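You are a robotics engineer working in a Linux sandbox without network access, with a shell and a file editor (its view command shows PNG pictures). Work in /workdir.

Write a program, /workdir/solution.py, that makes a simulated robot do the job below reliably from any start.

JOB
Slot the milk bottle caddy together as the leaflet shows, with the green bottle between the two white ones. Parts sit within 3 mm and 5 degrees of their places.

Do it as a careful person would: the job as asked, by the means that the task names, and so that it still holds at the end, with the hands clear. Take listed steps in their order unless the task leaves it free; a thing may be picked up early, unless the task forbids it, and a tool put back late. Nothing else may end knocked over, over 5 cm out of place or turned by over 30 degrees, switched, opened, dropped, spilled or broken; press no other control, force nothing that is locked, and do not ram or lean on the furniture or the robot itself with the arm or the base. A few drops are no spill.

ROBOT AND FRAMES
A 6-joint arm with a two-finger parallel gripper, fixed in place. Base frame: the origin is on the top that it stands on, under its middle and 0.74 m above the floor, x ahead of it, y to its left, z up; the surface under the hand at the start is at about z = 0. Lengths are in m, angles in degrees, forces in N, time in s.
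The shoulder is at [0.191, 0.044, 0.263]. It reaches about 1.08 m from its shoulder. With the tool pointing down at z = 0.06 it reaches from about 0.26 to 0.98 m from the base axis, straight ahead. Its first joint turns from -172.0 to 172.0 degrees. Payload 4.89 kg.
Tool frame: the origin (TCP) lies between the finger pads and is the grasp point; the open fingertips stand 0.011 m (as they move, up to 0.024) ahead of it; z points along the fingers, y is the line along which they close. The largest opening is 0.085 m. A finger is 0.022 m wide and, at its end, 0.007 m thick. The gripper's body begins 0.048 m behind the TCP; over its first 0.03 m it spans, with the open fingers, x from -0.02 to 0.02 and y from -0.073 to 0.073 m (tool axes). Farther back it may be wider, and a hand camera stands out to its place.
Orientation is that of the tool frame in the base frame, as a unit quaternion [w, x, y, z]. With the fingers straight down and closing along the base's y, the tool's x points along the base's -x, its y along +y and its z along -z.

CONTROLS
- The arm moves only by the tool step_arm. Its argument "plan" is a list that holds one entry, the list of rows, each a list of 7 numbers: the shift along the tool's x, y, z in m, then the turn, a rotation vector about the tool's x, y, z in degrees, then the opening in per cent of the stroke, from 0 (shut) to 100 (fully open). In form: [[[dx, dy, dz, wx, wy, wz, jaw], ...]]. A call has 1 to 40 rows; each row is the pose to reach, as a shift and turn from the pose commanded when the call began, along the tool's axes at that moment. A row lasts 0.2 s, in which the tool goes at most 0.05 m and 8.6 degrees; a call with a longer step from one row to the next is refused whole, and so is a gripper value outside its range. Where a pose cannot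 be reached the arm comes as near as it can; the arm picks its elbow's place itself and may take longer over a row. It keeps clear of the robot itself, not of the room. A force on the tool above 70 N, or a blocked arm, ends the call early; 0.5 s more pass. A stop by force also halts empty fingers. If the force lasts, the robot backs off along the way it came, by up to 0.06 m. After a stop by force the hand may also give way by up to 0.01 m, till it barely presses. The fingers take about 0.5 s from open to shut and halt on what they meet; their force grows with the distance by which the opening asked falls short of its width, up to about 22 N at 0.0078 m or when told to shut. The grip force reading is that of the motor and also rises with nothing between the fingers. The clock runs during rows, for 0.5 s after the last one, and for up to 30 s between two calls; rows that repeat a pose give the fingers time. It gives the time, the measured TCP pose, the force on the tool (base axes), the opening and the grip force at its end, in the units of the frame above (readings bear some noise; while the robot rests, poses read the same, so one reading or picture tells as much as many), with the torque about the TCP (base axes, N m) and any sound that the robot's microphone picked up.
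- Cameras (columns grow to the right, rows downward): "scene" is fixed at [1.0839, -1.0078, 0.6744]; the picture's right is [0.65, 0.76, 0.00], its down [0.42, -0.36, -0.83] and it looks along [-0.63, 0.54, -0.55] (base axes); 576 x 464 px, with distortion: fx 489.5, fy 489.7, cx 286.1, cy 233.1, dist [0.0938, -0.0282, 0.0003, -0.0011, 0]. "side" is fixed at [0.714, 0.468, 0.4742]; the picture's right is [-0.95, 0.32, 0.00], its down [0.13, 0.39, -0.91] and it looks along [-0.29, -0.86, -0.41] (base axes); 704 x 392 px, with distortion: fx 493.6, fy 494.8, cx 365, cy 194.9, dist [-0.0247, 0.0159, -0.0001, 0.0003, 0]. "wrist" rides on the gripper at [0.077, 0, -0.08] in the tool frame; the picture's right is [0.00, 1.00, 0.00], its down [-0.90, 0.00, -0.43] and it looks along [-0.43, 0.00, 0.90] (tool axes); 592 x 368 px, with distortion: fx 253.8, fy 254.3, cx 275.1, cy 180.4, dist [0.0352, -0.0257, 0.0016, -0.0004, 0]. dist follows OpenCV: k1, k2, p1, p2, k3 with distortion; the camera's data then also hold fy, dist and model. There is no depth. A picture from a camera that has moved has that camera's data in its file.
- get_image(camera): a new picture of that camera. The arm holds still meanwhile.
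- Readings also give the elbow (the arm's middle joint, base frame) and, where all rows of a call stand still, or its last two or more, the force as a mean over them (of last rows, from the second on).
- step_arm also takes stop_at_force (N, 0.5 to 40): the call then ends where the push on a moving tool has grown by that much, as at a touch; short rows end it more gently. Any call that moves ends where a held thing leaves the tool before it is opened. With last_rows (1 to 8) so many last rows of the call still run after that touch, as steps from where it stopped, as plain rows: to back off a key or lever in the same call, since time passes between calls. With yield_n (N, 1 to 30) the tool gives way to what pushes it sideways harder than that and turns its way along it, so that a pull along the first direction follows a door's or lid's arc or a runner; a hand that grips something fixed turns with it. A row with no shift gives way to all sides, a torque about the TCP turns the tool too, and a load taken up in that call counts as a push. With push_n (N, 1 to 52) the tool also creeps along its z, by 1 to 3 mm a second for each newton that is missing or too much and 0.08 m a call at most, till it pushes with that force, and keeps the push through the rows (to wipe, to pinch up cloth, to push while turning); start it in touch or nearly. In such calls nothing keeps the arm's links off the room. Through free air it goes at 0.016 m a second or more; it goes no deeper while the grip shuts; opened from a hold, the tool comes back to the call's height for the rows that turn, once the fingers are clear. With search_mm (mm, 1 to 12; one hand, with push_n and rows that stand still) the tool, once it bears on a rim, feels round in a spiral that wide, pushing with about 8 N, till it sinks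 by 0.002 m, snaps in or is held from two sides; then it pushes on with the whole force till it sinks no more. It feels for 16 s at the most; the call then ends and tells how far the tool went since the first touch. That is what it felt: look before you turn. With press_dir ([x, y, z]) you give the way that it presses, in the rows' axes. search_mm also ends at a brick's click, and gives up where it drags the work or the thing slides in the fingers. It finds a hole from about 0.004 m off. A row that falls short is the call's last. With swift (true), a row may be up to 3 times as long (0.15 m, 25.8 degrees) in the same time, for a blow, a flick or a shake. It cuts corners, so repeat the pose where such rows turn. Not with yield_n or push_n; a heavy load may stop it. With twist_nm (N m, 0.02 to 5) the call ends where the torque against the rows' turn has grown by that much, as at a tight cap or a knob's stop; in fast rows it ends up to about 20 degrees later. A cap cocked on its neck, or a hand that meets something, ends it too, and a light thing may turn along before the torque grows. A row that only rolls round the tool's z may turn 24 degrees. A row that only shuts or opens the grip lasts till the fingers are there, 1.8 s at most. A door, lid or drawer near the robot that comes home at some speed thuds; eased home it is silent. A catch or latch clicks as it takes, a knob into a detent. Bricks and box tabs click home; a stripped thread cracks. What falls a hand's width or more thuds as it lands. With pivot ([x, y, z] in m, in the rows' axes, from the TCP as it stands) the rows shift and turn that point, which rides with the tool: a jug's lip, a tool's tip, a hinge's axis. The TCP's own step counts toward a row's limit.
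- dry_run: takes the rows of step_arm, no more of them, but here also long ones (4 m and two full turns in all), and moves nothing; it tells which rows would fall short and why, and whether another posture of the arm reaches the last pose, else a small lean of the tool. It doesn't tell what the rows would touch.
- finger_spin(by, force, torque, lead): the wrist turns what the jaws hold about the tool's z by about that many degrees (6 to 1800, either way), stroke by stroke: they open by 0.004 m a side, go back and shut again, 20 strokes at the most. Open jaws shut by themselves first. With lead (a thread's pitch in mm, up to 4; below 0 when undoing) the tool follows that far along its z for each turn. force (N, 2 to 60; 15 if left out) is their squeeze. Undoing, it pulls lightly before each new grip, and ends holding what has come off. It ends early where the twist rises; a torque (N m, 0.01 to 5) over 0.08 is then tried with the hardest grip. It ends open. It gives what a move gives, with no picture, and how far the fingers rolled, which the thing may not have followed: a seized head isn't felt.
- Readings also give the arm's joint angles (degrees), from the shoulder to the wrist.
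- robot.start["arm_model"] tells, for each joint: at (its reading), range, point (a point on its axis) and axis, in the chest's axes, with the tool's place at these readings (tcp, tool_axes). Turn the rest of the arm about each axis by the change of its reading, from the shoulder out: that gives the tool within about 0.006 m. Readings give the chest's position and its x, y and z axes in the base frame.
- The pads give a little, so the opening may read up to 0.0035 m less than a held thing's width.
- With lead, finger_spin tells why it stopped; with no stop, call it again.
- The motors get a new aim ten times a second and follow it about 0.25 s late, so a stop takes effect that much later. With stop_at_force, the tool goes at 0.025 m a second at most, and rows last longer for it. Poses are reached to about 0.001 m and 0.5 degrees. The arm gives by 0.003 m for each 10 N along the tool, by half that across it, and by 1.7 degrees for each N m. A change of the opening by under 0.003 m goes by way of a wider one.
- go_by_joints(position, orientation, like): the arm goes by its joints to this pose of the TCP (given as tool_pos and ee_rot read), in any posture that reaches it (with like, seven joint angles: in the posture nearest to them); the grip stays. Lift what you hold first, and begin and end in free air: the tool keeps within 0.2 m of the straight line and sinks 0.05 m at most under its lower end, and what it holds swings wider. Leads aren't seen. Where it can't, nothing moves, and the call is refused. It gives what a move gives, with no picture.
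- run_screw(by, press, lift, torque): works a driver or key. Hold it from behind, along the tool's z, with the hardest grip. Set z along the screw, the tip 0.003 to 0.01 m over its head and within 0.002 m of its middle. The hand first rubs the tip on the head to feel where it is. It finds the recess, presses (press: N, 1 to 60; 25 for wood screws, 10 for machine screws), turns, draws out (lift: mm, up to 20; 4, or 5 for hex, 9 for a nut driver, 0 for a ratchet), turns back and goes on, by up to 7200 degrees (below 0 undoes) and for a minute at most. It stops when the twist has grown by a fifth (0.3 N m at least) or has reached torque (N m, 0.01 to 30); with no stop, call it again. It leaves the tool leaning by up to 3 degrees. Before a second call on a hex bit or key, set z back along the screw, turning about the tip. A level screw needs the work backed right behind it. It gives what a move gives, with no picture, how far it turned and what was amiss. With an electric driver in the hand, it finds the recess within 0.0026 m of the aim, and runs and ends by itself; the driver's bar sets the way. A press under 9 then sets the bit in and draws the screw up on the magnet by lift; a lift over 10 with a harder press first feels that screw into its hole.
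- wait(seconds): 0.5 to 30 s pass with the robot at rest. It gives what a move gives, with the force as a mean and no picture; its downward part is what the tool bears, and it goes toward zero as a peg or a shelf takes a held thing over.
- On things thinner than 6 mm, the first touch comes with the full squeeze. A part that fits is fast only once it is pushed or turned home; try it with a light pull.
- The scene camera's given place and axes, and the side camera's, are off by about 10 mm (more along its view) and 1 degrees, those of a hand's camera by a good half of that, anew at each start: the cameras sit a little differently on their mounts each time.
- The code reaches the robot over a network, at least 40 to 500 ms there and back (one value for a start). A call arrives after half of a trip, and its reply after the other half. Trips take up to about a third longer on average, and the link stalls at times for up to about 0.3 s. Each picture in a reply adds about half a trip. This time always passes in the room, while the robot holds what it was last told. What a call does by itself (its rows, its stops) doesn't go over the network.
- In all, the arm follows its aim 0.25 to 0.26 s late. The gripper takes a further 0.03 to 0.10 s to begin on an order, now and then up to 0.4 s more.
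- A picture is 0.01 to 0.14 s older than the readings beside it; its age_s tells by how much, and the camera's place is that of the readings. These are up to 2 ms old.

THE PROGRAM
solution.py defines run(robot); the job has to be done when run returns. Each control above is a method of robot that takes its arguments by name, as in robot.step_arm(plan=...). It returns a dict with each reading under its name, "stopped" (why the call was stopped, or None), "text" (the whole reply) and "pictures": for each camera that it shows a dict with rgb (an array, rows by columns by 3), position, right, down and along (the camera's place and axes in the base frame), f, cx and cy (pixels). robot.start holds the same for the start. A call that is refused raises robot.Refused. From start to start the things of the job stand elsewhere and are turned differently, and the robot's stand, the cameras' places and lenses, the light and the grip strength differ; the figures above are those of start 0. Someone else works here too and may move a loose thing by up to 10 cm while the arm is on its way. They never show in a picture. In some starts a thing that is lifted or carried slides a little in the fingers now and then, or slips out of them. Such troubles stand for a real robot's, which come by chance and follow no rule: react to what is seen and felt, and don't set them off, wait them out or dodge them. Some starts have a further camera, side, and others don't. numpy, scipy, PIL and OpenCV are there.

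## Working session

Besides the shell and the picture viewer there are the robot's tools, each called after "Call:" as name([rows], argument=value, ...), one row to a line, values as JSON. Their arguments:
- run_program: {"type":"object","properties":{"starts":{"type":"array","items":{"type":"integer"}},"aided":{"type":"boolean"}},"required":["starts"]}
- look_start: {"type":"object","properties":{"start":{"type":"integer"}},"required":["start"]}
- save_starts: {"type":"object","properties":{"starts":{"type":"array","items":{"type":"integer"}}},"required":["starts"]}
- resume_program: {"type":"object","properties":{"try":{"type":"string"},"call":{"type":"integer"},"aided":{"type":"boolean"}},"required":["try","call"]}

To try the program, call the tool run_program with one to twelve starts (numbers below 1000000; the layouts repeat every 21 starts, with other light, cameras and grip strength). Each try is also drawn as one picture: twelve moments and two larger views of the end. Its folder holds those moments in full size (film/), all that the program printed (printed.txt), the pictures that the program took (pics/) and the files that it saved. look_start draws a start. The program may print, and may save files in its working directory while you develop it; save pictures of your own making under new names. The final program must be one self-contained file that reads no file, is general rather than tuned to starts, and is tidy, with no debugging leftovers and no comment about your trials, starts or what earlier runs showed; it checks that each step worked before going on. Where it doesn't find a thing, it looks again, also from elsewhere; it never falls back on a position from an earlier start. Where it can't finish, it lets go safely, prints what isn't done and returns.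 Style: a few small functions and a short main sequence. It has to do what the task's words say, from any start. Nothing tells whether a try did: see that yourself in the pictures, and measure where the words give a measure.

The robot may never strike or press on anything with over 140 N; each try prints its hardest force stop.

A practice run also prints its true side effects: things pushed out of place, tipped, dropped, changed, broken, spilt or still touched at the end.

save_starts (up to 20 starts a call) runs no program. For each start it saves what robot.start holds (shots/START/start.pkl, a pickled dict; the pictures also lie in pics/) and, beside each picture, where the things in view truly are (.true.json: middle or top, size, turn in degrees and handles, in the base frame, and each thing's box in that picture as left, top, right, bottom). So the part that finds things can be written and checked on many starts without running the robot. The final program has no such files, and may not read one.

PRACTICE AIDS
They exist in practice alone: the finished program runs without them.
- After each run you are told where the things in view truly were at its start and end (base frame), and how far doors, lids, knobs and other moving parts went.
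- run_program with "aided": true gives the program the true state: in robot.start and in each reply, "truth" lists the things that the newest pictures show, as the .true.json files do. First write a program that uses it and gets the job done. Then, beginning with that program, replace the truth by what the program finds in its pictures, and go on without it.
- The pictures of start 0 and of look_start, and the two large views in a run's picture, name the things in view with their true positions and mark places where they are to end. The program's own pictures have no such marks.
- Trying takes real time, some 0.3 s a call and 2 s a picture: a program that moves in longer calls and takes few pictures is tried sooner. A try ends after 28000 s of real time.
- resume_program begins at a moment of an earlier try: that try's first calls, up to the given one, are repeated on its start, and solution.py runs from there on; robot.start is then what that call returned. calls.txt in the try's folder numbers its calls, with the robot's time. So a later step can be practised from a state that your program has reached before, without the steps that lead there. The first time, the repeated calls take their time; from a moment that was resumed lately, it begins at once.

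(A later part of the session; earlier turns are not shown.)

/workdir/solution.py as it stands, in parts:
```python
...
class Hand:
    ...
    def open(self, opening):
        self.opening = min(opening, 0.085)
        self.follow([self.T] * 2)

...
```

```bash
cd /workdir; sed -n 1000,1430p solution.py
```

```text
        return self.look_from(sorted(poses, key=worth, reverse=True))

    def scan(self):
        """Looks over the whole table, a little differently each time."""
        self.go(pose((0, 0, max(0, 0.32 - self.hand.T[2, 3]))) @ self.hand.T)
        stations = SURVEY + self.random.uniform(-1, 1, (len(SURVEY), 5)) * (0.02, 0.02, 15, 4, 0) * bool(self.views)
        self.views = self.tour([sight((x, y, 0), tool(yaw, lean + more), distance) for more in (0, 8, -8, -16)]
                               for x, y, yaw, lean, distance in stations[::1 if self.hand.T[1, 3] < -0.4 else -1])

    def note_leaflet(self):
        leaflet = find_leaflet(self.views)
        if leaflet:
            self.leaflets = [leaflet]

    def off_leaflet(self, part):
        """False for a guess that can only be the leaflet's print or its edge."""
        gaps = np.min([leaflet.distance(part.balls[:, :3]) for leaflet in self.leaflets], axis=0)
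        share = 20 if part.colour == 'white' else 50
        return np.percentile(gaps, share) > 0.012 and (gaps - part.balls[:, 3]).min() > -0.01

    def measure_camera(self):
        """Finds the floor and measures the camera's place on it. False if the views do not agree."""
        self.scan()
        self.hand.white = table_colour(self.views)
        for view in self.views:
            view.adjust(self.hand.fix, self.hand.white)
        self.note_leaflet()
        near = []
        for _ in range(2):
            guessed = resting(self.views, 'floor', 'walnut')
            self.caddy = confirmed(guessed, self.views, self.leaflets, (6, 6, 12, 0.1, 0.1, 2))[:1]
            if not self.caddy:
                return False
            self.floor.T[2, 3] = 0
            if not near:
                near = self.look_around(self.floor.middle, (60, -20, -100, -190), 0.26)
                self.views += near
            self.hand.fix = calibrate(self.floor, self.views, self.leaflets, self.hand.fix, self.hand.white)
            self.note_leaflet()
        return min(agreement([trace(view, self.floor, self.leaflets, 2)]) for view in near) > SEEN

    def survey(self):
        if not any(self.measure_camera() for _ in range(3)):
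            raise Stuck("the caddy's floor was not found")
        missing = []
        for kind, colour, seats in STEPS:
            guessed = both_ways(resting(self.views, kind, colour, fallen=kind == 'handle'))
            guessed = [p for p in guessed if p.T[2, 2] > -0.5 and self.off_leaflet(p)]
            found = confirmed(guessed, self.views, self.things())[:len(seats)]
            self.loose += found
            missing += [Part(kind, self.floor.T, colour) for _ in seats[len(found):]]
        for part in missing:
            self.loose.append(part.at(self.search(part)))
        trays = confirmed(resting(self.views, 'tray', 'dark', supports=(0,))[:2], self.views, self.things(), LEVEL)
        self.holders = trays + [Part('blocks', p.T) for p in self.loose if p.kind == 'rail']
        self.spots = [p.middle * (1, 1, 0) + 0.003 * UP for p in self.loose if p.kind == 'board']

    def sweeps(self, place):
        """Ever wider looks for a thing: views of the area round its last place, then of the whole table."""
        yaws = self.random.uniform(-20, 20) + np.array([60, 0, -60])
        yield self.look_around(np.r_[place[:2], 0.03], yaws, 0.33), around(place)
        for _ in range(2):
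            self.scan()
            yield self.views, TABLE

    def search(self, part, hints=()):
        """The pose of a part that may not be where it was thought to be."""
        hinted = [part.at(T) for T in hints]
        if part.kind in PERCHES and len(self.caddy) > 2:
            sides = alike_poses('floor', self.floor.T)
            hinted += both_ways([part.at(side @ T) for side in sides for T in PERCHES[part.kind] + SLIPPED])
        for views, area in self.sweeps(part.middle):
            guessed = both_ways(resting(views, part.kind, part.colour, area, (2, 18), fallen=True))
            guessed = [p for p in guessed if self.off_leaflet(p)]
            for found in confirmed(hinted + guessed, views, self.things(part), (5, 5, 6, 5, 5, 3)):
                if self.off_leaflet(found) and room(found.balls, self.things(part, *self.leaflets)).min() < 0.009:
                    return found.T
        raise Stuck(f'a {part.colour} {part.kind} was not found')

    def refit(self, part, views, spread):
        motion, score = fit([part], views, self.things(part), spread)
        if score > SEEN:
            part.T = motion @ part.T
        return score > SEEN

    def fit_caddy(self, views, spread, guess=np.eye(4)):
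        """How well the floor and its end boards agree with the views, and their motion from a guessed one on."""
        caddy = [p.at(guess @ p.T) for p in self.caddy]
        frame, rest = caddy[:3], caddy[3:] + self.things(self.held, *self.caddy)
        motion, score = fit(frame, views, rest, spread)
        return score, motion @ guess

    def refit_caddy(self, views, spread=LEVEL, guess=np.eye(4)):
        score, motion = self.fit_caddy(views, spread, guess)
        for part in self.caddy if score > SEEN else []:
            part.T = motion @ part.T
        return score

    def find_caddy(self):
        """Looks whether the caddy has been moved, and where to."""
        floor = self.floor
        for views, _ in self.sweeps(floor.middle):
            guessed = [min(alike_poses('floor', p.T), key=lambda T: length(rotvec(inv(T) @ floor.T)))
                       for p in resting(views, 'floor', 'walnut', around(floor.middle), supports=(0,))]
            motions = [T @ mm(x) @ inv(floor.T) for T in [floor.T] + guessed for x in (0, -60, 60)]
            best = max(motions, key=lambda motion: self.fit_caddy(views, 2 * LEVEL, motion)[0])
            if self.refit_caddy(views, 2 * LEVEL, best) > SEEN:
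                return
        raise Stuck('the caddy was not found')

    def refit_held(self, view, spread, swings=(0,)):
        """Measures how the part sits between the pads, where it can slide, and swing by about these angles."""
        closing, up = self.hand.T[:3, 1], away(self.hand.T)
        frame = pose((self.hand.T @ mm(z=12))[:3, 3], np.array([np.cross(closing, up), closing, up]).T)
        view, best, start = copy(view), SEEN, self.held.T
        view.held = []
        for swing in swings:
            part = self.held.at(frame @ turn('y', swing) @ inv(frame) @ start)
            motion, score = fit([part], [view], self.things(self.held), spread, frame, reach=16)
            if score > best:
                best, self.held.T = score, motion @ part.T
        self.grasp = self.grasp._replace(T=inv(self.held.T) @ self.hand.T)

    def gone(self, part, views):
        """Whether the views should show a part and do not."""
        others = self.things(part)
        return exposure(part, views, others) > 60 and fit([part], views, others, SHIFT)[1] < SEEN / 2

    def check_neighbours(self, part, views):
        for other in self.loose:
            if other is not part and length(other.middle - part.middle) < 0.2 and self.gone(other, views):
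                before, other.T = other.T, self.search(other, [other.T])
                if misfit(other, before) > 0.01:
                    raise Trouble(f'a {other.kind} nearby has been moved')


class Job(Scene):
    """Moves the parts."""

    def stages(self, part, spare):
        """Poses in which a part may be put down to be taken in another grasp, with their costs."""
        floor, others = self.floor.T, self.things(part, self.floor)
        if part.kind == 'bottle':
            rests = [(0, T) for T in alike_poses('bottle', mm())]
            rests += [(1, mm(z=25) @ turn('z', yaw) @ FLAT @ mm(z=-50)) for yaw in range(0, 360, 30) if part.lying]
            return [(cost + length(spot - part.middle), pose(spot) @ T)
                    for spot in self.free_spots(part) for cost, T in rests]
        if part.kind in PERCHES:
            return [(0.5, side @ T) for side in alike_poses('floor', floor) for T in PERCHES[part.kind]]
        lying = [(abs(x) / 250, floor @ mm(x, 0, 24) @ turn('z', yaw) @ FLAT @ mm(z=-55))
                 for x in (0, -50, 50) for yaw in range(0, 360, 30)]
        return ([(cost, T) for cost, T in lying if room(part.at(T).balls, others).min() > 0.015]
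                + [(0.5, T) for seat in spare for T in alike_poses('board', floor @ seat)])

    def free_spots(self, part):
        """The level places that the end boards have left, the roomiest first."""
        def width(spot):
            return min(p.distance(spot[None] + 0.03 * UP)[0] for p in self.things(part))
        return sorted((spot for spot in self.spots if width(spot) > 0.04), key=width, reverse=True)

    def plan(self, part, seat, spare):
        goals = alike_poses(part.kind, self.floor.T @ seat)
        return Planner(part, self.things(part), self.failed).way(goals, self.stages(part, spare))

    def approach(self, part, grasp):
        """Brings the open hand to a part and measures where the part and its neighbours are."""
        self.hand.open(grasp.width + 0.016)
        hover = backed(part.T @ grasp.T, 45)
        if hover[2, 2] < -0.3:
            views = [self.look_aside(part, hover), self.look_from([hover])]
        else:
            views = self.look_around(part.middle, (30, -30), 0.2)
        self.check_neighbours(part, views)
        if not self.refit(part, views, SHIFT) or agreement([trace(views[-1], part, self.things(part), 2)]) < 0.7 * SEEN:
            raise Trouble(f'the {part.kind} is not where it was')
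        if length((hover - self.hand.T)[:3, 3]) > 0.01:
            self.go(hover)

    def pick(self, part, grasp):
        self.approach(part, grasp)
        hand, T = self.hand, part.T @ grasp.T
        hand.settle(backed(T, 22 if T[2, 2] < -0.3 else 42), np.array([(0, 0, 0.02)]), away(T))
        hand.feel(pose(away(T) * -hand.over(T, away(T)) / 1000), 4)
        if hand.over(T, away(T)) < 7:
            hand.open(0)
        if not hand.grips(grasp):
            raise Trouble(f'the fingers did not get round the {part.kind}')
        offset = inv(hand.T) @ T
        centring = twist(np.r_[offset[:3, 3], rotvec(offset)] * (0, 1, 0, 1, 0, 1))
        self.held, self.grasp, self.taken_from = part, grasp._replace(T=inv(part.T) @ hand.T @ centring), part.T
        if swings(part, T):
            self.move(mm(z=90) @ hand.T, 0.008)
            self.refit_held(self.look(), SLIDE['bottle'], range(-60, 61, 6))
        else:
            self.refit_held(self.look(), (1.5, 0.3, 0.3, 0.2, 0.3, 0.3))
            self.move(mm(z=30) @ hand.T, 0.008)
        if length(hand.reply['wrist_torque']) > 0.25:
            raise Trouble(f'something came up with the {part.kind}')

    def hover_over(self, goals, height):
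        """Carries the held part over the best of these poses on the floor, and checks where the floor is."""
        planner = Planner(self.held, self.things(self.held), self.failed)
        T = planner.best_goal(self.grasp, [self.floor.T @ S for S in goals], self.hand.T)
        goal, hover = inv(self.floor.T) @ T, mm(z=height) @ T @ self.grasp.T
        views = [self.look_aside(self.floor, hover)]
        if self.fit_caddy(views, LEVEL)[0] > SEEN / 2:
            views.append(self.look_from([hover]))
            self.refit_held(views[1], SLIDE[self.held.kind])
        if len(views) < 2 or self.refit_caddy(views) < 0.7 * SEEN:
            raise Trouble('the caddy is not where it was')
        return goal

    def lower(self, goal, entry):
        """Lines the held part up and lowers it; where it lands on a rim, tries again a little aside."""
        hand, part = self.hand, self.held
        for attempt, nudge in enumerate(NUDGES):
            self.move(mm(z=entry.lined_up) @ self.floor.T @ goal @ self.grasp.T, 0.008)
            view = self.look()
            self.refit_held(view, SLIDE[part.kind])
            if self.refit_caddy([view], LEVEL / 4) < SEEN / 3:
                raise Trouble('the caddy is not where it was')
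            T = self.floor.T @ mm(*nudge) @ goal @ self.grasp.T
            hand.settle(mm(z=entry.lined_up) @ T, apply(inv(self.grasp.T), np.divide(entry.points, 1000)))
            hand.feel(mm(z=-hand.over(T) - 7), 8)
            self.check_grip()
            if hand.over(T) < (entry.caught if attempt else entry.seated):
                return
            hand.rise(entry.lined_up - hand.over(T))
        self.failed.append(T)
        raise Trouble(f'the {part.kind} does not go in')

    def release(self):
        """Opens the hand and takes it clear."""
        self.held = None
        self.hand.open(max(self.hand.gap + 0.012, self.hand.opening))
        with suppress(NoWay):
            self.hand.move(backed(self.hand.T, 45), 0.008)

    def place(self, part, goals):
        """Puts the held part into the best of these poses on the floor."""
        upright, lying = goals[0][2, 2] > 0.9, goals[0][2, 2] < 0.1
        entry = ENTRY[part.kind if upright else 'lying' if lying else 'tilted']
        goal = self.hover_over(goals, entry.hover)
        self.lower(goal, entry)
        part.T = self.floor.T @ goal
        self.release()
        if upright:
            views = [self.look(), self.look_aside(part, self.hand.T)]
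            self.refit_caddy(views)
            part.T = self.floor.T @ goal
            if not self.refit(part, views, (1.5, 1.5, 6, 2, 2, 1)):
                raise Trouble(f'the {part.kind} is not seen in its seat')
        elif not lying:
            part.T = self.search(part)

    def set_down(self, T):
        """Brings the held part to rest in this pose."""
        self.go(mm(z=35) @ T @ self.grasp.T)
        self.refit_held(self.look(), SLIDE[self.held.kind])
        self.hand.settle(mm(z=20) @ T @ self.grasp.T, np.zeros((1, 3)))
        self.hand.feel(mm(z=-30), 5)
        self.check_grip()

    def put_back(self, part):
        """Brings the held part to rest where it came from, else on a free spot, else on what is below it."""
        spare = [pose(spot - part.middle * (1, 1, 0)) @ fall(part) @ part.T for spot in self.free_spots(part)]
        for T in [self.taken_from] + spare:
            with suppress(NoWay):
                self.set_down(T)
                return
        self.hand.feel(fall(part), 5)
        self.check_grip()

    def let_go(self):
        """Frees the hand safely. What it has lost is taken to have fallen straight down."""
        if self.held and self.hand.grips(self.grasp):
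            self.put_back(self.held)
        elif self.held:
            self.held.T = fall(self.held) @ self.held.T
        self.release()

    def make_room(self):
        """Pushes the leaflet back a little while it rests on the floor or stands right against it."""
        leaflet = self.leaflets[0]
        back = unit(leaflet.T[:3, 1] * (1, 1, 0))
        corners = apply(self.floor.T, np.array(list(product((-0.12, 0.12), (-0.047, 0.047), (0.018,)))))
        overlap = apply(inv(leaflet.T), corners)[:, 1].max() / (leaflet.T[:3, 1] @ back)
        if len(self.leaflets) > 1 or overlap < -0.005:
            return
        tips = apply(leaflet.T, np.array([0, 0, 0.06])) - 0.033 * back
        self.hand.open(0)
        self.go(pose(tips) @ tool(np.degrees(np.arctan2(back[1], back[0])), -20) @ pose((0, 0, -tip(0))))
        self.hand.feel(pose(back * (0.025 + min(overlap + 0.018, 0.048))), 12)
        self.hand.move(pose(0.04 * UP - 0.06 * back) @ self.hand.T)
        self.scan()
        self.note_leaflet()

    def drag(self, part):
        """Draws a fallen part into the open with the shut fingers."""
        views = self.look_around(part.middle, (30, -30), 0.25)
        self.check_neighbours(part, views)
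        if not self.refit(part, views, SHIFT):
            raise Trouble(f'the {part.kind} is not where it was')
        T, shift = Planner(part, self.things(part), self.failed).best_drag(self.random)
        self.hand.open(0)
        self.go(mm(z=25) @ T)
        self.hand.feel(mm(z=-40), 5)
        start = self.hand.T
        self.hand.follow([start] * 3 + between(start, shift @ start, 0.004, 1), push_n=8,
                         press_dir=(-start[2, :3]).tolist())
        self.hand.rise(25)
        part.T, self.failed = shift @ part.T, []

    def set_aside(self, part):
        """Moves a part to where the end boards lay. False if it has no room there."""
        part.T, others = self.search(part, [part.T]), self.things(part)
        level = fall(part) @ pose(-part.middle * (1, 1, 0)) @ part.T
        spots = self.spots + [np.mean(self.spots, axis=0)]
        goals = [pose(spot) @ turn('z', yaw) @ level for spot in spots for yaw in range(0, 360, 15)]
        goals = [T for T in goals if min(p.distance(part.at(T).balls[:, :3]).min() for p in others) > 0.015]
        planner = Planner(part, others, self.failed)
        way = goals and planner.way(goals, [])
        if not way or way.cost == np.inf:
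            return False
        self.failed.append(part.T @ way.grasp.T)
        self.pick(part, way.grasp)
        self.set_down(planner.best_goal(self.grasp, goals, self.hand.T))
        self.release()
        self.failed = []
        return True

    def blockers(self, part):
        """The loose neighbours without which the fingers would have more room at a part."""
        def strain(*but):
            planner = Planner(part, self.things(part, *but), [])
            return min(planner.strain(part.T, grasp) for grasp in grasps(part.kind))
        near = [p for p in self.loose if p is not part and p.distance(part.balls[:, :3]).min() < 0.04]
        return sorted((p for p in near if strain(p) < strain() - 1), key=strain)

    def transfer(self, part, seat, spare):
        """Makes the next move of a part on the way to its seat."""
        way = self.plan(part, seat, spare)
        misses = sum(part.distance(T[None, :3, 3])[0] < 0.03 for T in self.failed)
        cramped = way.cost == np.inf or part.lying and misses > 2
        if cramped and any(map(self.set_aside, self.blockers(part))):
            return
        if cramped and part.middle[2] < 0.045:
            self.drag(part)
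            raise Trouble(f'the {part.kind} had to be drawn into the open')
        if way.cost == np.inf:
            raise Stuck(f'the hand has no room to move the {part.colour} {part.kind}')
        tried = part.T @ way.grasp.T
        try:
            self.pick(part, way.grasp)
            if way.stage is None:
                self.place(part, alike_poses(part.kind, seat))
            elif part.kind == 'bottle':
                self.set_down(way.stage)
                self.release()
            else:
                self.place(part, [inv(self.floor.T) @ way.stage])
        except Trouble:
            self.failed.append(tried)
            raise

    def assemble(self, kind, colour, seats):
        """Puts one part into the seat that is hardest to get at, and returns the seats that are left."""
        part = min((p for p in self.loose if (p.kind, p.colour) == (kind, colour)),
                   key=lambda p: length(p.middle - self.floor.middle))
        seat = max(seats, key=lambda seat: self.plan(part, seat, [S for S in seats if S is not seat]).cost)
        spare, lost = [S for S in seats if S is not seat], False
        for _ in range(16):
            try:
                if lost:
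                    self.let_go()
                    self.find_caddy()
                    part.T, lost = self.search(part, [before] + [self.floor.T @ S for S in seats]), False
                else:
                    before = part.T
                    self.transfer(part, seat, spare)
            except Trouble as why:
                print(f'Trying again: {why}.')
                lost = True
            if not lost and misfit(part, self.floor.T @ seat) < 0.0028:
                part.T = self.floor.T @ seat
                self.loose.remove(part)
                self.caddy.append(part)
                return spare
        raise Stuck(f'the {colour} {kind} did not go into its seat')

    def check(self):
        """Looks at the finished caddy from side after side until every part has been seen in its seat."""
        def seated(part):
            motion, score = fit([part], views, self.things(part), (1.5, 1.5, 4, 1, 1, 0.01))
            return score > SEEN and misfit(part.at(motion @ part.T), part.T) < 0.004

        heading, unseen = np.degrees(rotvec(self.floor.T)[2]), self.caddy[1:]
        for sides in ((70, -110), (0, 180), (125, -55)):
            views = self.look_around(self.floor.T[:3, 3] + 0.07 * UP, heading + np.array(sides), 0.3)
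            self.refit_caddy(views)
            unseen = [part for part in unseen if not seated(part)]
            if not unseen:
                return
        raise Stuck('not seen in its seat: ' + ', '.join(f'{p.colour} {p.kind}' for p in unseen))

    def give_up(self, why):
        for _ in range(3):
            with suppress(Trouble, self.hand.robot.Refused):
                self.let_go()
                break
        left = [f'{colour} {kind}' for kind, colour, seats in STEPS for _ in seats][len(self.caddy[1:]):]
        print(f'Not finished: {why}. Parts not put in:', ', '.join(left) or 'none')


def run(robot):
    job = Job(robot)
    try:
        job.survey()
        with suppress(NoWay):
            job.make_room()
        for kind, colour, seats in STEPS:
            while seats:
                seats = job.assemble(kind, colour, seats)
        job.check()
        print('The caddy is together.')
    except (Stuck, Trouble, robot.Refused) as why:
        job.give_up(why)
```

```bash
sleep 120; cat /tmp/b.txt; ps aux | grep research | head -3; cd /workdir; python -m pyflakes solution.py 2>&1 | head; md5sum solution.py
```

```text
035_start10 r0/0 r97/99 r180/180 r177/177 r177/177 r177/177 r177/177 r177/177 r177/177 h90/90 h50/51
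040_start15 r90/90 h1/0 r180/180 r180/180 r180/180 r180/180 r180/180
040_start9 r0/0 h0/0
035_start1 r91/89 r1/0 r65/65 r92/90 r91/90 r91/90 h0/0 r89/90 r91/90 r90/90 h0/0 r90/90 h0/0
027_start100 r63/63 h1/0 r63/63 r64/65 r90/90 r90/90 r90/90 r90/90 r90/90 r0/0 r0/0 h0/0 h90/90 h99/90 h100/90 h92/90 h90/90 h93/90 h95/90
027_start43 r118/119 r114/114 r90/90 r90/90 r90/90 h1/0 r90/90 r89/90 r90/90 h1/0 r90/90 h0/0
027_start50 r87/84 r93/95 h90/90
027_start98 r85/84 r89/90 h0/0
agent     7413  0.0  0.0   4320  2656 ?        S    07:13   0:00 grep research
python3.13: No module named pyflakes
46798017599b5e9686610a1c7c61d881  solution.py
```

```bash
cd /workdir; cp -r src /tmp/src_v24; cp solution.py /tmp/solution_v24.py; python - <<'EOF'
import ast,re
s=open('solution.py').read()
t=ast.parse(s)
names=set()
for n in ast.walk(t):
    if isinstance(n,(ast.FunctionDef,ast.ClassDef)): names.add(n.name)
for n in t.body:
    if isinstance(n,ast.Assign):
        for x in n.targets:
            if isinstance(x,ast.Name): names.add(x.id)
    if isinstance(n,(ast.Import,ast.ImportFrom)):
        for a in n.names: names.add(a.asname or a.name)
for k in sorted(names):
    if len(re.findall(r'\b'+re.escape(k)+r'\b',s))<2: print('unused',k)
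print(max(map(len,s.splitlines())))
EOF
```

```text
unused run
120
```

Call:
run_program(starts=[23,41,29,31,32,33])

```text
start 23: the program ran to its end; ended at 624 s after 358 calls; force stops 0; side effects: none; picture: runs/043_start23/film.png
truly, at the start (base frame, m): caddy floor middle [0.415, -0.461, 0.009], turned -29.0 degrees; caddy end board middle [0.347, -0.903, 0.01], turned 93.0 degrees; caddy side rail middle [0.39, -0.125, 0.024], turned -168.0 degrees; caddy end board middle [0.341, -0.775, 0.01], turned 93.0 degrees; caddy side rail middle [0.378, -0.066, 0.024], turned -168.0 degrees; caddy handle middle [0.403, -0.191, 0.015], turned -168.0 degrees; white milk bottle middle [0.418, -0.636, 0.05], turned 90.0 degrees; green milk bottle middle [0.504, -0.917, 0.054], turned -177.0 degrees; white milk bottle middle [0.488, -0.75, 0.054], turned 63.0 degrees; caddy leaflet middle [0.119, -0.391, 0.133], turned 80.0 degrees
truly, at the end (base frame, m): caddy floor middle [0.416, -0.462, 0.009], turned -29.0 degrees; caddy end board middle [0.329, -0.415, 0.079], turned 62.0 degrees; caddy side rail middle [0.4, -0.492, 0.05], turned 151.0 degrees; caddy end board middle [0.503, -0.509, 0.079], turned 62.0 degrees; caddy side rail middle [0.431, -0.433, 0.05], turned 151.0 degrees; caddy handle middle [0.416, -0.462, 0.138], turned 151.0 degrees; white milk bottle middle [0.469, -0.491, 0.056], turned 16.0 degrees; green milk bottle middle [0.416, -0.462, 0.056], turned -116.0 degrees; white milk bottle middle [0.362, -0.433, 0.056], turned 64.0 degrees; caddy rail tray middle [0.388, -0.103, 0.009], turned 102.0 degrees; caddy leaflet middle [0.119, -0.392, 0.133], turned 80.0 degrees
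Trying again: the board had to be drawn into the open.
The caddy is together.

start 41: the program ran to its end; ended at 593 s after 351 calls; force stops 0; side effects: none; picture: runs/043_start41/film.png
truly, at the start (base frame, m): caddy floor middle [0.295, -0.545, 0.009], turned -2.0 degrees; caddy end board middle [0.307, -0.897, 0.01], turned 94.0 degrees; caddy side rail middle [0.344, -0.134, 0.024], turned 166.0 degrees; caddy end board middle [0.298, -0.769, 0.01], turned 94.0 degrees; caddy side rail middle [0.358, -0.075, 0.024], turned 166.0 degrees; caddy handle middle [0.43, -0.372, 0.006], turned 60.0 degrees; white milk bottle middle [0.449, -0.724, 0.054], turned -3.0 degrees; green milk bottle middle [0.464, -0.908, 0.054], turned -176.0 degrees; white milk bottle middle [0.458, -0.823, 0.054], turned -176.0 degrees; caddy leaflet middle [0.033, -0.555, 0.133], turned 92.0 degrees
truly, at the end (base frame, m): caddy floor middle [0.295, -0.545, 0.009], turned -3.0 degrees; caddy end board middle [0.196, -0.541, 0.079], turned 87.0 degrees; caddy side rail middle [0.297, -0.511, 0.05], turned 178.0 degrees; caddy end board middle [0.394, -0.549, 0.079], turned 87.0 degrees; caddy side rail middle [0.293, -0.578, 0.05], turned 178.0 degrees; caddy handle middle [0.295, -0.545, 0.138], turned 178.0 degrees; white milk bottle middle [0.354, -0.548, 0.056], turned 9.0 degrees; green milk bottle middle [0.295, -0.545, 0.056], turned 166.0 degrees; white milk bottle middle [0.235, -0.542, 0.056], turned 166.0 degrees; caddy leaflet middle [0.033, -0.555, 0.133], turned 92.0 degrees; caddy rail tray middle [0.349, -0.113, 0.009], turned 76.0 degrees
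The caddy is together.

start 29: the program ran to its end; ended at 622 s after 355 calls; force stops 0; side effects: none; picture: runs/043_start29/film.png
truly, at the start (base frame, m): caddy floor middle [0.265, -0.415, 0.009], turned -88.0 degrees; caddy end board middle [0.281, -0.832, 0.01], turned 90.0 degrees; caddy side rail middle [0.376, -0.09, 0.024], turned 178.0 degrees; caddy end board middle [0.281, -0.704, 0.01], turned 90.0 degrees; caddy side rail middle [0.379, -0.03, 0.024], turned 178.0 degrees; caddy handle middle [0.4, 0.034, 0.015], turned 179.0 degrees; white milk bottle middle [0.382, -0.569, 0.05], turned -127.0 degrees; green milk bottle middle [0.451, -0.774, 0.054], turned 124.0 degrees; white milk bottle middle [0.454, -0.662, 0.054], turned 16.0 degrees; caddy rail tray middle [0.377, -0.07, 0.009], turned 88.0 degrees
truly, at the end (base frame, m): caddy floor middle [0.266, -0.415, 0.009], turned -88.0 degrees; caddy end board middle [0.269, -0.513, 0.079], turned -178.0 degrees; caddy side rail middle [0.3, -0.413, 0.05], turned 92.0 degrees; caddy end board middle [0.263, -0.316, 0.079], turned -178.0 degrees; caddy side rail middle [0.233, -0.416, 0.05], turned 92.0 degrees; caddy handle middle [0.267, -0.415, 0.138], turned 92.0 degrees; white milk bottle middle [0.268, -0.475, 0.056], turned -125.0 degrees; green milk bottle middle [0.266, -0.415, 0.056], turned 126.0 degrees; white milk bottle middle [0.265, -0.354, 0.056], turned -58.0 degrees; caddy leaflet middle [0.028, -0.5, 0.133], turned 102.0 degrees; caddy board tray middle [0.342, -0.768, 0.007], turned 90.0 degrees
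The caddy is together.

start 31: the program ran to its end; ended at 522 s after 322 calls; force stops 0; side effects: none; picture: runs/043_start31/film.png
truly, at the start (base frame, m): caddy floor middle [0.33, -0.412, 0.009], turned 63.0 degrees; caddy end board middle [0.352, -0.847, 0.01], turned 90.0 degrees; caddy side rail middle [0.396, -0.086, 0.024], turned -177.0 degrees; caddy end board middle [0.351, -0.719, 0.01], turned 90.0 degrees; caddy side rail middle [0.393, -0.026, 0.024], turned -177.0 degrees; caddy handle middle [0.383, -0.123, 0.015], turned -171.0 degrees; white milk bottle middle [0.527, -0.519, 0.05], turned -150.0 degrees; green milk bottle middle [0.509, -0.867, 0.054], turned -180.0 degrees; white milk bottle middle [0.492, -0.709, 0.054], turned 83.0 degrees; caddy leaflet middle [0.065, -0.588, 0.133], turned 93.0 degrees; caddy board tray middle [0.413, -0.782, 0.007], turned 90.0 degrees
truly, at the end (base frame, m): caddy floor middle [0.329, -0.41, 0.009], turned 63.0 degrees; caddy end board middle [0.373, -0.322, 0.079], turned -27.0 degrees; caddy side rail middle [0.359, -0.425, 0.05], turned -117.0 degrees; caddy end board middle [0.285, -0.499, 0.079], turned 153.0 degrees; caddy side rail middle [0.299, -0.395, 0.05], turned -117.0 degrees; caddy handle middle [0.329, -0.41, 0.138], turned -116.0 degrees; white milk bottle middle [0.302, -0.463, 0.056], turned -101.0 degrees; green milk bottle middle [0.328, -0.41, 0.056], turned 169.0 degrees; white milk bottle middle [0.355, -0.356, 0.056], turned 117.0 degrees; caddy board tray middle [0.413, -0.785, 0.007], turned 91.0 degrees; caddy leaflet middle [0.065, -0.588, 0.133], turned 93.0 degrees
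The caddy is together.

start 32: the program ran to its end; ended at 554 s after 317 calls; force stops 0; side effects: none; picture: runs/043_start32/film.png
truly, at the start (base frame, m): caddy floor middle [0.382, -0.389, 0.009], turned 81.0 degrees; caddy end board middle [0.346, -0.805, 0.01], turned 88.0 degrees; caddy side rail middle [0.399, -0.064, 0.024], turned -177.0 degrees; caddy end board middle [0.35, -0.677, 0.01], turned 88.0 degrees; caddy side rail middle [0.396, -0.004, 0.024], turned -177.0 degrees; caddy handle middle [0.402, -0.132, 0.015], turned -177.0 degrees; white milk bottle middle [0.503, -0.549, 0.05], turned 14.0 degrees; green milk bottle middle [0.483, -0.787, 0.054], turned 179.0 degrees; white milk bottle middle [0.501, -0.669, 0.054], turned 105.0 degrees; caddy leaflet middle [0.047, -0.628, 0.133], turned 78.0 degrees; caddy rail tray middle [0.398, -0.044, 0.009], turned 93.0 degrees
truly, at the end (base frame, m): caddy floor middle [0.381, -0.389, 0.009], turned 81.0 degrees; caddy end board middle [0.396, -0.291, 0.079], turned -8.0 degrees; caddy side rail middle [0.348, -0.384, 0.05], turned -99.0 degrees; caddy end board middle [0.367, -0.487, 0.079], turned 172.0 degrees; caddy side rail middle [0.415, -0.393, 0.05], turned -99.0 degrees; caddy handle middle [0.382, -0.389, 0.138], turned -99.0 degrees; white milk bottle middle [0.373, -0.448, 0.056], turned 95.0 degrees; green milk bottle middle [0.382, -0.388, 0.056], turned -174.0 degrees; white milk bottle middle [0.391, -0.33, 0.056], turned 141.0 degrees; caddy board tray middle [0.409, -0.743, 0.007], turned 88.0 degrees
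The caddy is together.

start 33: the program ran to its end; ended at 545 s after 323 calls; force stops 0; side effects: none; picture: runs/043_start33/film.png
truly, at the start (base frame, m): caddy floor middle [0.29, -0.42, 0.009], turned 70.0 degrees; caddy end board middle [0.28, -0.853, 0.01], turned 83.0 degrees; caddy side rail middle [0.324, -0.103, 0.024], turned 166.0 degrees; caddy end board middle [0.296, -0.726, 0.01], turned 83.0 degrees; caddy side rail middle [0.339, -0.045, 0.024], turned 166.0 degrees; caddy handle middle [0.468, -0.425, 0.011], turned -114.0 degrees; white milk bottle middle [0.464, -0.711, 0.054], turned -84.0 degrees; green milk bottle middle [0.415, -0.891, 0.054], turned 79.0 degrees; white milk bottle middle [0.443, -0.809, 0.054], turned 173.0 degrees; caddy board tray middle [0.349, -0.797, 0.007], turned 83.0 degrees; caddy leaflet middle [-0.005, -0.427, 0.133], turned 79.0 degrees
truly, at the end (base frame, m): caddy floor middle [0.29, -0.42, 0.009], turned 70.0 degrees; caddy end board middle [0.324, -0.327, 0.079], turned -20.0 degrees; caddy side rail middle [0.259, -0.409, 0.05], turned -110.0 degrees; caddy end board middle [0.257, -0.514, 0.079], turned 160.0 degrees; caddy side rail middle [0.322, -0.432, 0.05], turned -110.0 degrees; caddy handle middle [0.29, -0.42, 0.138], turned -110.0 degrees; white milk bottle middle [0.271, -0.476, 0.056], turned -14.0 degrees; green milk bottle middle [0.291, -0.42, 0.056], turned 89.0 degrees; white milk bottle middle [0.311, -0.364, 0.056], turned -132.0 degrees; caddy board tray middle [0.349, -0.797, 0.007], turned 83.0 degrees; caddy leaflet middle [-0.005, -0.427, 0.133], turned 79.0 degrees
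The caddy is together.
```

```bash
cd /workdir; md5sum solution.py /tmp/solution_v24.py; ls runs/043_start23 runs/043_start23/film | head -40
```

```text
46798017599b5e9686610a1c7c61d881  solution.py
46798017599b5e9686610a1c7c61d881  /tmp/solution_v24.py
runs/043_start23:
calls.txt
film
film.png
pics
printed.txt
solution.py

runs/043_start23/film:
00_0s.png
01_25s.png
02_77s.png
03_102s.png
04_133s.png
05_174s.png
06_210s.png
07_260s.png
08_332s.png
09_421s.png
10_527s.png
11_624s.png
```

View /workdir/runs/043_start23/film.png

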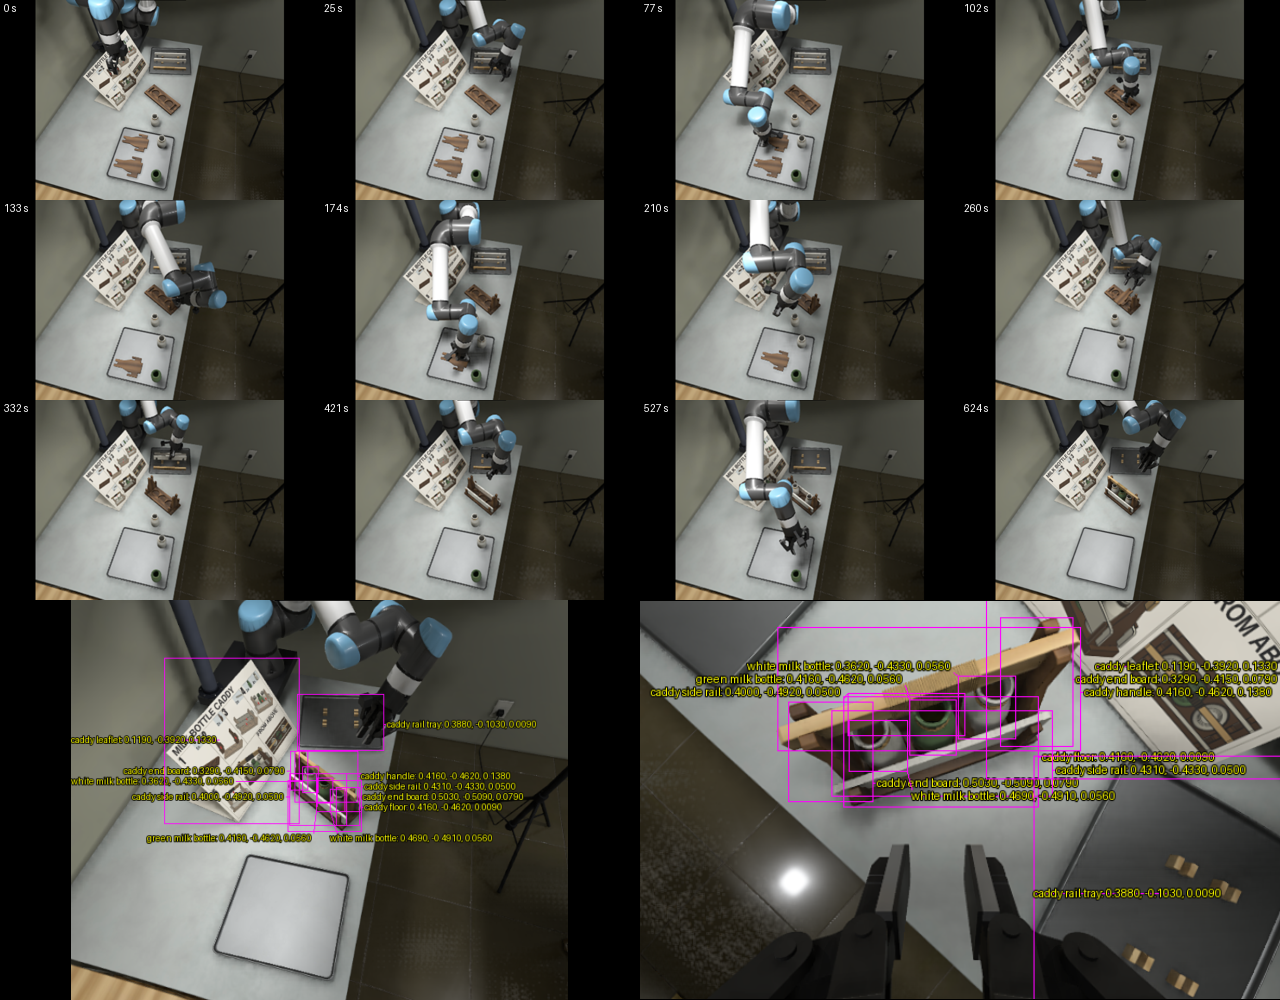

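```bash
cd /workdir; cat > dev/measure.py <<'EOF'
"""usage: python dev/measure.py < text  (lines 'N: truly, at the end ...')"""
import re,sys,numpy as np
SE={'end board':[(x,0,79,90) for x in(-99,99)],'side rail':[(0,y,50,0) for y in(-33.5,33.5)],'handle':[(0,0,138,0)],
    'white milk bottle':[(x,0,56,None) for x in(-60,60)],'green milk bottle':[(0,0,56,None)]}
for line in sys.stdin:
    if 'middle' not in line: continue
    it=[(n.strip().replace('caddy ',''),np.array(eval(p))*1000,float(a)) for n,p,a in re.findall(r'([a-z ]+?) middle (\[[^\]]*\]), turned (-?[\d.]+)',line)]
    _,f,a=next(i for i in it if i[0]=='floor'); c,s=np.cos(np.radians(a)),np.sin(np.radians(a))
    worst=wa=n=0
    for k,p,b in it:
        if k not in SE: continue
        d=p-f; q=np.array([c*d[0]+s*d[1],-s*d[0]+c*d[1],p[2]])
        e,t=min(((np.linalg.norm(q-S[:3]),S[3]) for S in SE[k]),key=lambda r:r[0])
        worst=max(worst,e); n+=1
        if t is not None: wa=max(wa,abs((b-a-t+90)%180-90))
    print(line.split(':')[0],'parts',n,'worst mm %.1f'%worst,'worst deg',wa)
EOF
python dev/measure.py <<'EOF'
23: caddy floor middle [0.416, -0.462, 0.009], turned -29.0 degrees; caddy end board middle [0.329, -0.415, 0.079], turned 62.0 degrees; caddy side rail middle [0.4, -0.492, 0.05], turned 151.0 degrees; caddy end board middle [0.503, -0.509, 0.079], turned 62.0 degrees; caddy side rail middle [0.431, -0.433, 0.05], turned 151.0 degrees; caddy handle middle [0.416, -0.462, 0.138], turned 151.0 degrees; white milk bottle middle [0.469, -0.491, 0.056], turned 16.0 degrees; green milk bottle middle [0.416, -0.462, 0.056], turned -116.0 degrees; white milk bottle middle [0.362, -0.433, 0.056], turned 64.0 degrees
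41: caddy floor middle [0.295, -0.545, 0.009], turned -3.0 degrees; caddy end board middle [0.196, -0.541, 0.079], turned 87.0 degrees; caddy side rail middle [0.297, -0.511, 0.05], turned 178.0 degrees; caddy end board middle [0.394, -0.549, 0.079], turned 87.0 degrees; caddy side rail middle [0.293, -0.578, 0.05], turned 178.0 degrees; caddy handle middle [0.295, -0.545, 0.138], turned 178.0 degrees; white milk bottle middle [0.354, -0.548, 0.056], turned 9.0 degrees; green milk bottle middle [0.295, -0.545, 0.056], turned 166.0 degrees; white milk bottle middle [0.235, -0.542, 0.056], turned 166.0 degrees
29: caddy floor middle [0.266, -0.415, 0.009], turned -88.0 degrees; caddy end board middle [0.269, -0.513, 0.079], turned -178.0 degrees; caddy side rail middle [0.3, -0.413, 0.05], turned 92.0 degrees; caddy end board middle [0.263, -0.316, 0.079], turned -178.0 degrees; caddy side rail middle [0.233, -0.416, 0.05], turned 92.0 degrees; caddy handle middle [0.267, -0.415, 0.138], turned 92.0 degrees; white milk bottle middle [0.268, -0.475, 0.056], turned -125.0 degrees; green milk bottle middle [0.266, -0.415, 0.056], turned 126.0 degrees; white milk bottle middle [0.265, -0.354, 0.056], turned -58.0 degrees
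31: caddy floor middle [0.329, -0.41, 0.009], turned 63.0 degrees; caddy end board middle [0.373, -0.322, 0.079], turned -27.0 degrees; caddy side rail middle [0.359, -0.425, 0.05], turned -117.0 degrees; caddy end board middle [0.285, -0.499, 0.079], turned 153.0 degrees; caddy side rail middle [0.299, -0.395, 0.05], turned -117.0 degrees; caddy handle middle [0.329, -0.41, 0.138], turned -116.0 degrees; white milk bottle middle [0.302, -0.463, 0.056], turned -101.0 degrees; green milk bottle middle [0.328, -0.41, 0.056], turned 169.0 degrees; white milk bottle middle [0.355, -0.356, 0.056], turned 117.0 degrees
32: caddy floor middle [0.381, -0.389, 0.009], turned 81.0 degrees; caddy end board middle [0.396, -0.291, 0.079], turned -8.0 degrees; caddy side rail middle [0.348, -0.384, 0.05], turned -99.0 degrees; caddy end board middle [0.367, -0.487, 0.079], turned 172.0 degrees; caddy side rail middle [0.415, -0.393, 0.05], turned -99.0 degrees; caddy handle middle [0.382, -0.389, 0.138], turned -99.0 degrees; white milk bottle middle [0.373, -0.448, 0.056], turned 95.0 degrees; green milk bottle middle [0.382, -0.388, 0.056], turned -174.0 degrees; white milk bottle middle [0.391, -0.33, 0.056], turned 141.0 degrees
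33: caddy floor middle [0.29, -0.42, 0.009], turned 70.0 degrees; caddy end board middle [0.324, -0.327, 0.079], turned -20.0 degrees; caddy side rail middle [0.259, -0.409, 0.05], turned -110.0 degrees; caddy end board middle [0.257, -0.514, 0.079], turned 160.0 degrees; caddy side rail middle [0.322, -0.432, 0.05], turned -110.0 degrees; caddy handle middle [0.29, -0.42, 0.138], turned -110.0 degrees; white milk bottle middle [0.271, -0.476, 0.056], turned -14.0 degrees; green milk bottle middle [0.291, -0.42, 0.056], turned 89.0 degrees; white milk bottle middle [0.311, -0.364, 0.056], turned -132.0 degrees
EOF
sed -n 60,135p runs/043_start23/calls.txt | cut -c1-150
```

```text
23 parts 8 worst mm 1.5 worst deg 1.0
41 parts 8 worst mm 1.2 worst deg 1.0
29 parts 8 worst mm 1.5 worst deg 0
31 parts 8 worst mm 1.4 worst deg 1.0
32 parts 8 worst mm 1.5 worst deg 1.0
33 parts 8 worst mm 1.6 worst deg 0
60 116.8 s step_arm
61 125.0 s step_arm
62 128.5 s step_arm
63 128.5 s get_image
64 131.2 s step_arm
65 131.3 s get_image
66 132.9 s step_arm
67 132.9 s get_image
68 133.9 s step_arm
69 134.7 s step_arm
70 135.5 s step_arm
71 136.3 s step_arm
72 137.1 s step_arm
73 137.8 s step_arm
74 138.7 s step_arm
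75 141.6 s step_arm
76 142.8 s step_arm
77 144.6 s step_arm
78 144.7 s get_image
79 146.1 s step_arm
80 147.0 s step_arm
81 147.1 s get_image
82 155.7 s step_arm
83 161.3 s step_arm
84 161.4 s get_image
85 162.5 s step_arm
86 162.5 s get_image
87 164.5 s step_arm
88 166.3 s step_arm
89 170.0 s step_arm
90 173.6 s step_arm
91 175.0 s step_arm
92 176.2 s step_arm
93 178.0 s step_arm
94 182.6 s step_arm
95 182.7 s get_image
96 185.8 s step_arm
97 185.9 s get_image
98 189.0 s step_arm
99 189.1 s get_image
100 197.7 s step_arm
101 197.8 s get_image
102 199.6 s step_arm
103 199.7 s get_image
104 201.4 s step_arm
105 201.5 s get_image
106 206.2 s step_arm
107 210.2 s step_arm
108 216.2 s step_arm
109 217.8 s step_arm
110 217.9 s get_image
111 219.7 s step_arm
112 219.8 s get_image
113 221.3 s step_arm
114 222.2 s step_arm
115 222.9 s step_arm
116 225.8 s step_arm
117 227.4 s step_arm
118 227.5 s get_image
119 229.0 s step_arm
120 234.1 s step_arm
121 239.7 s step_arm
122 242.1 s step_arm
123 242.2 s get_image
124 244.1 s step_arm
125 244.2 s get_image
126 245.6 s step_arm
127 245.7 s get_image
128 246.6 s step_arm
129 247.4 s step_arm
130 248.2 s step_arm
131 248.9 s step_arm
132 251.2 s step_arm
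133 252.4 s step_arm
134 254.2 s step_arm
135 256.1 s step_arm
```

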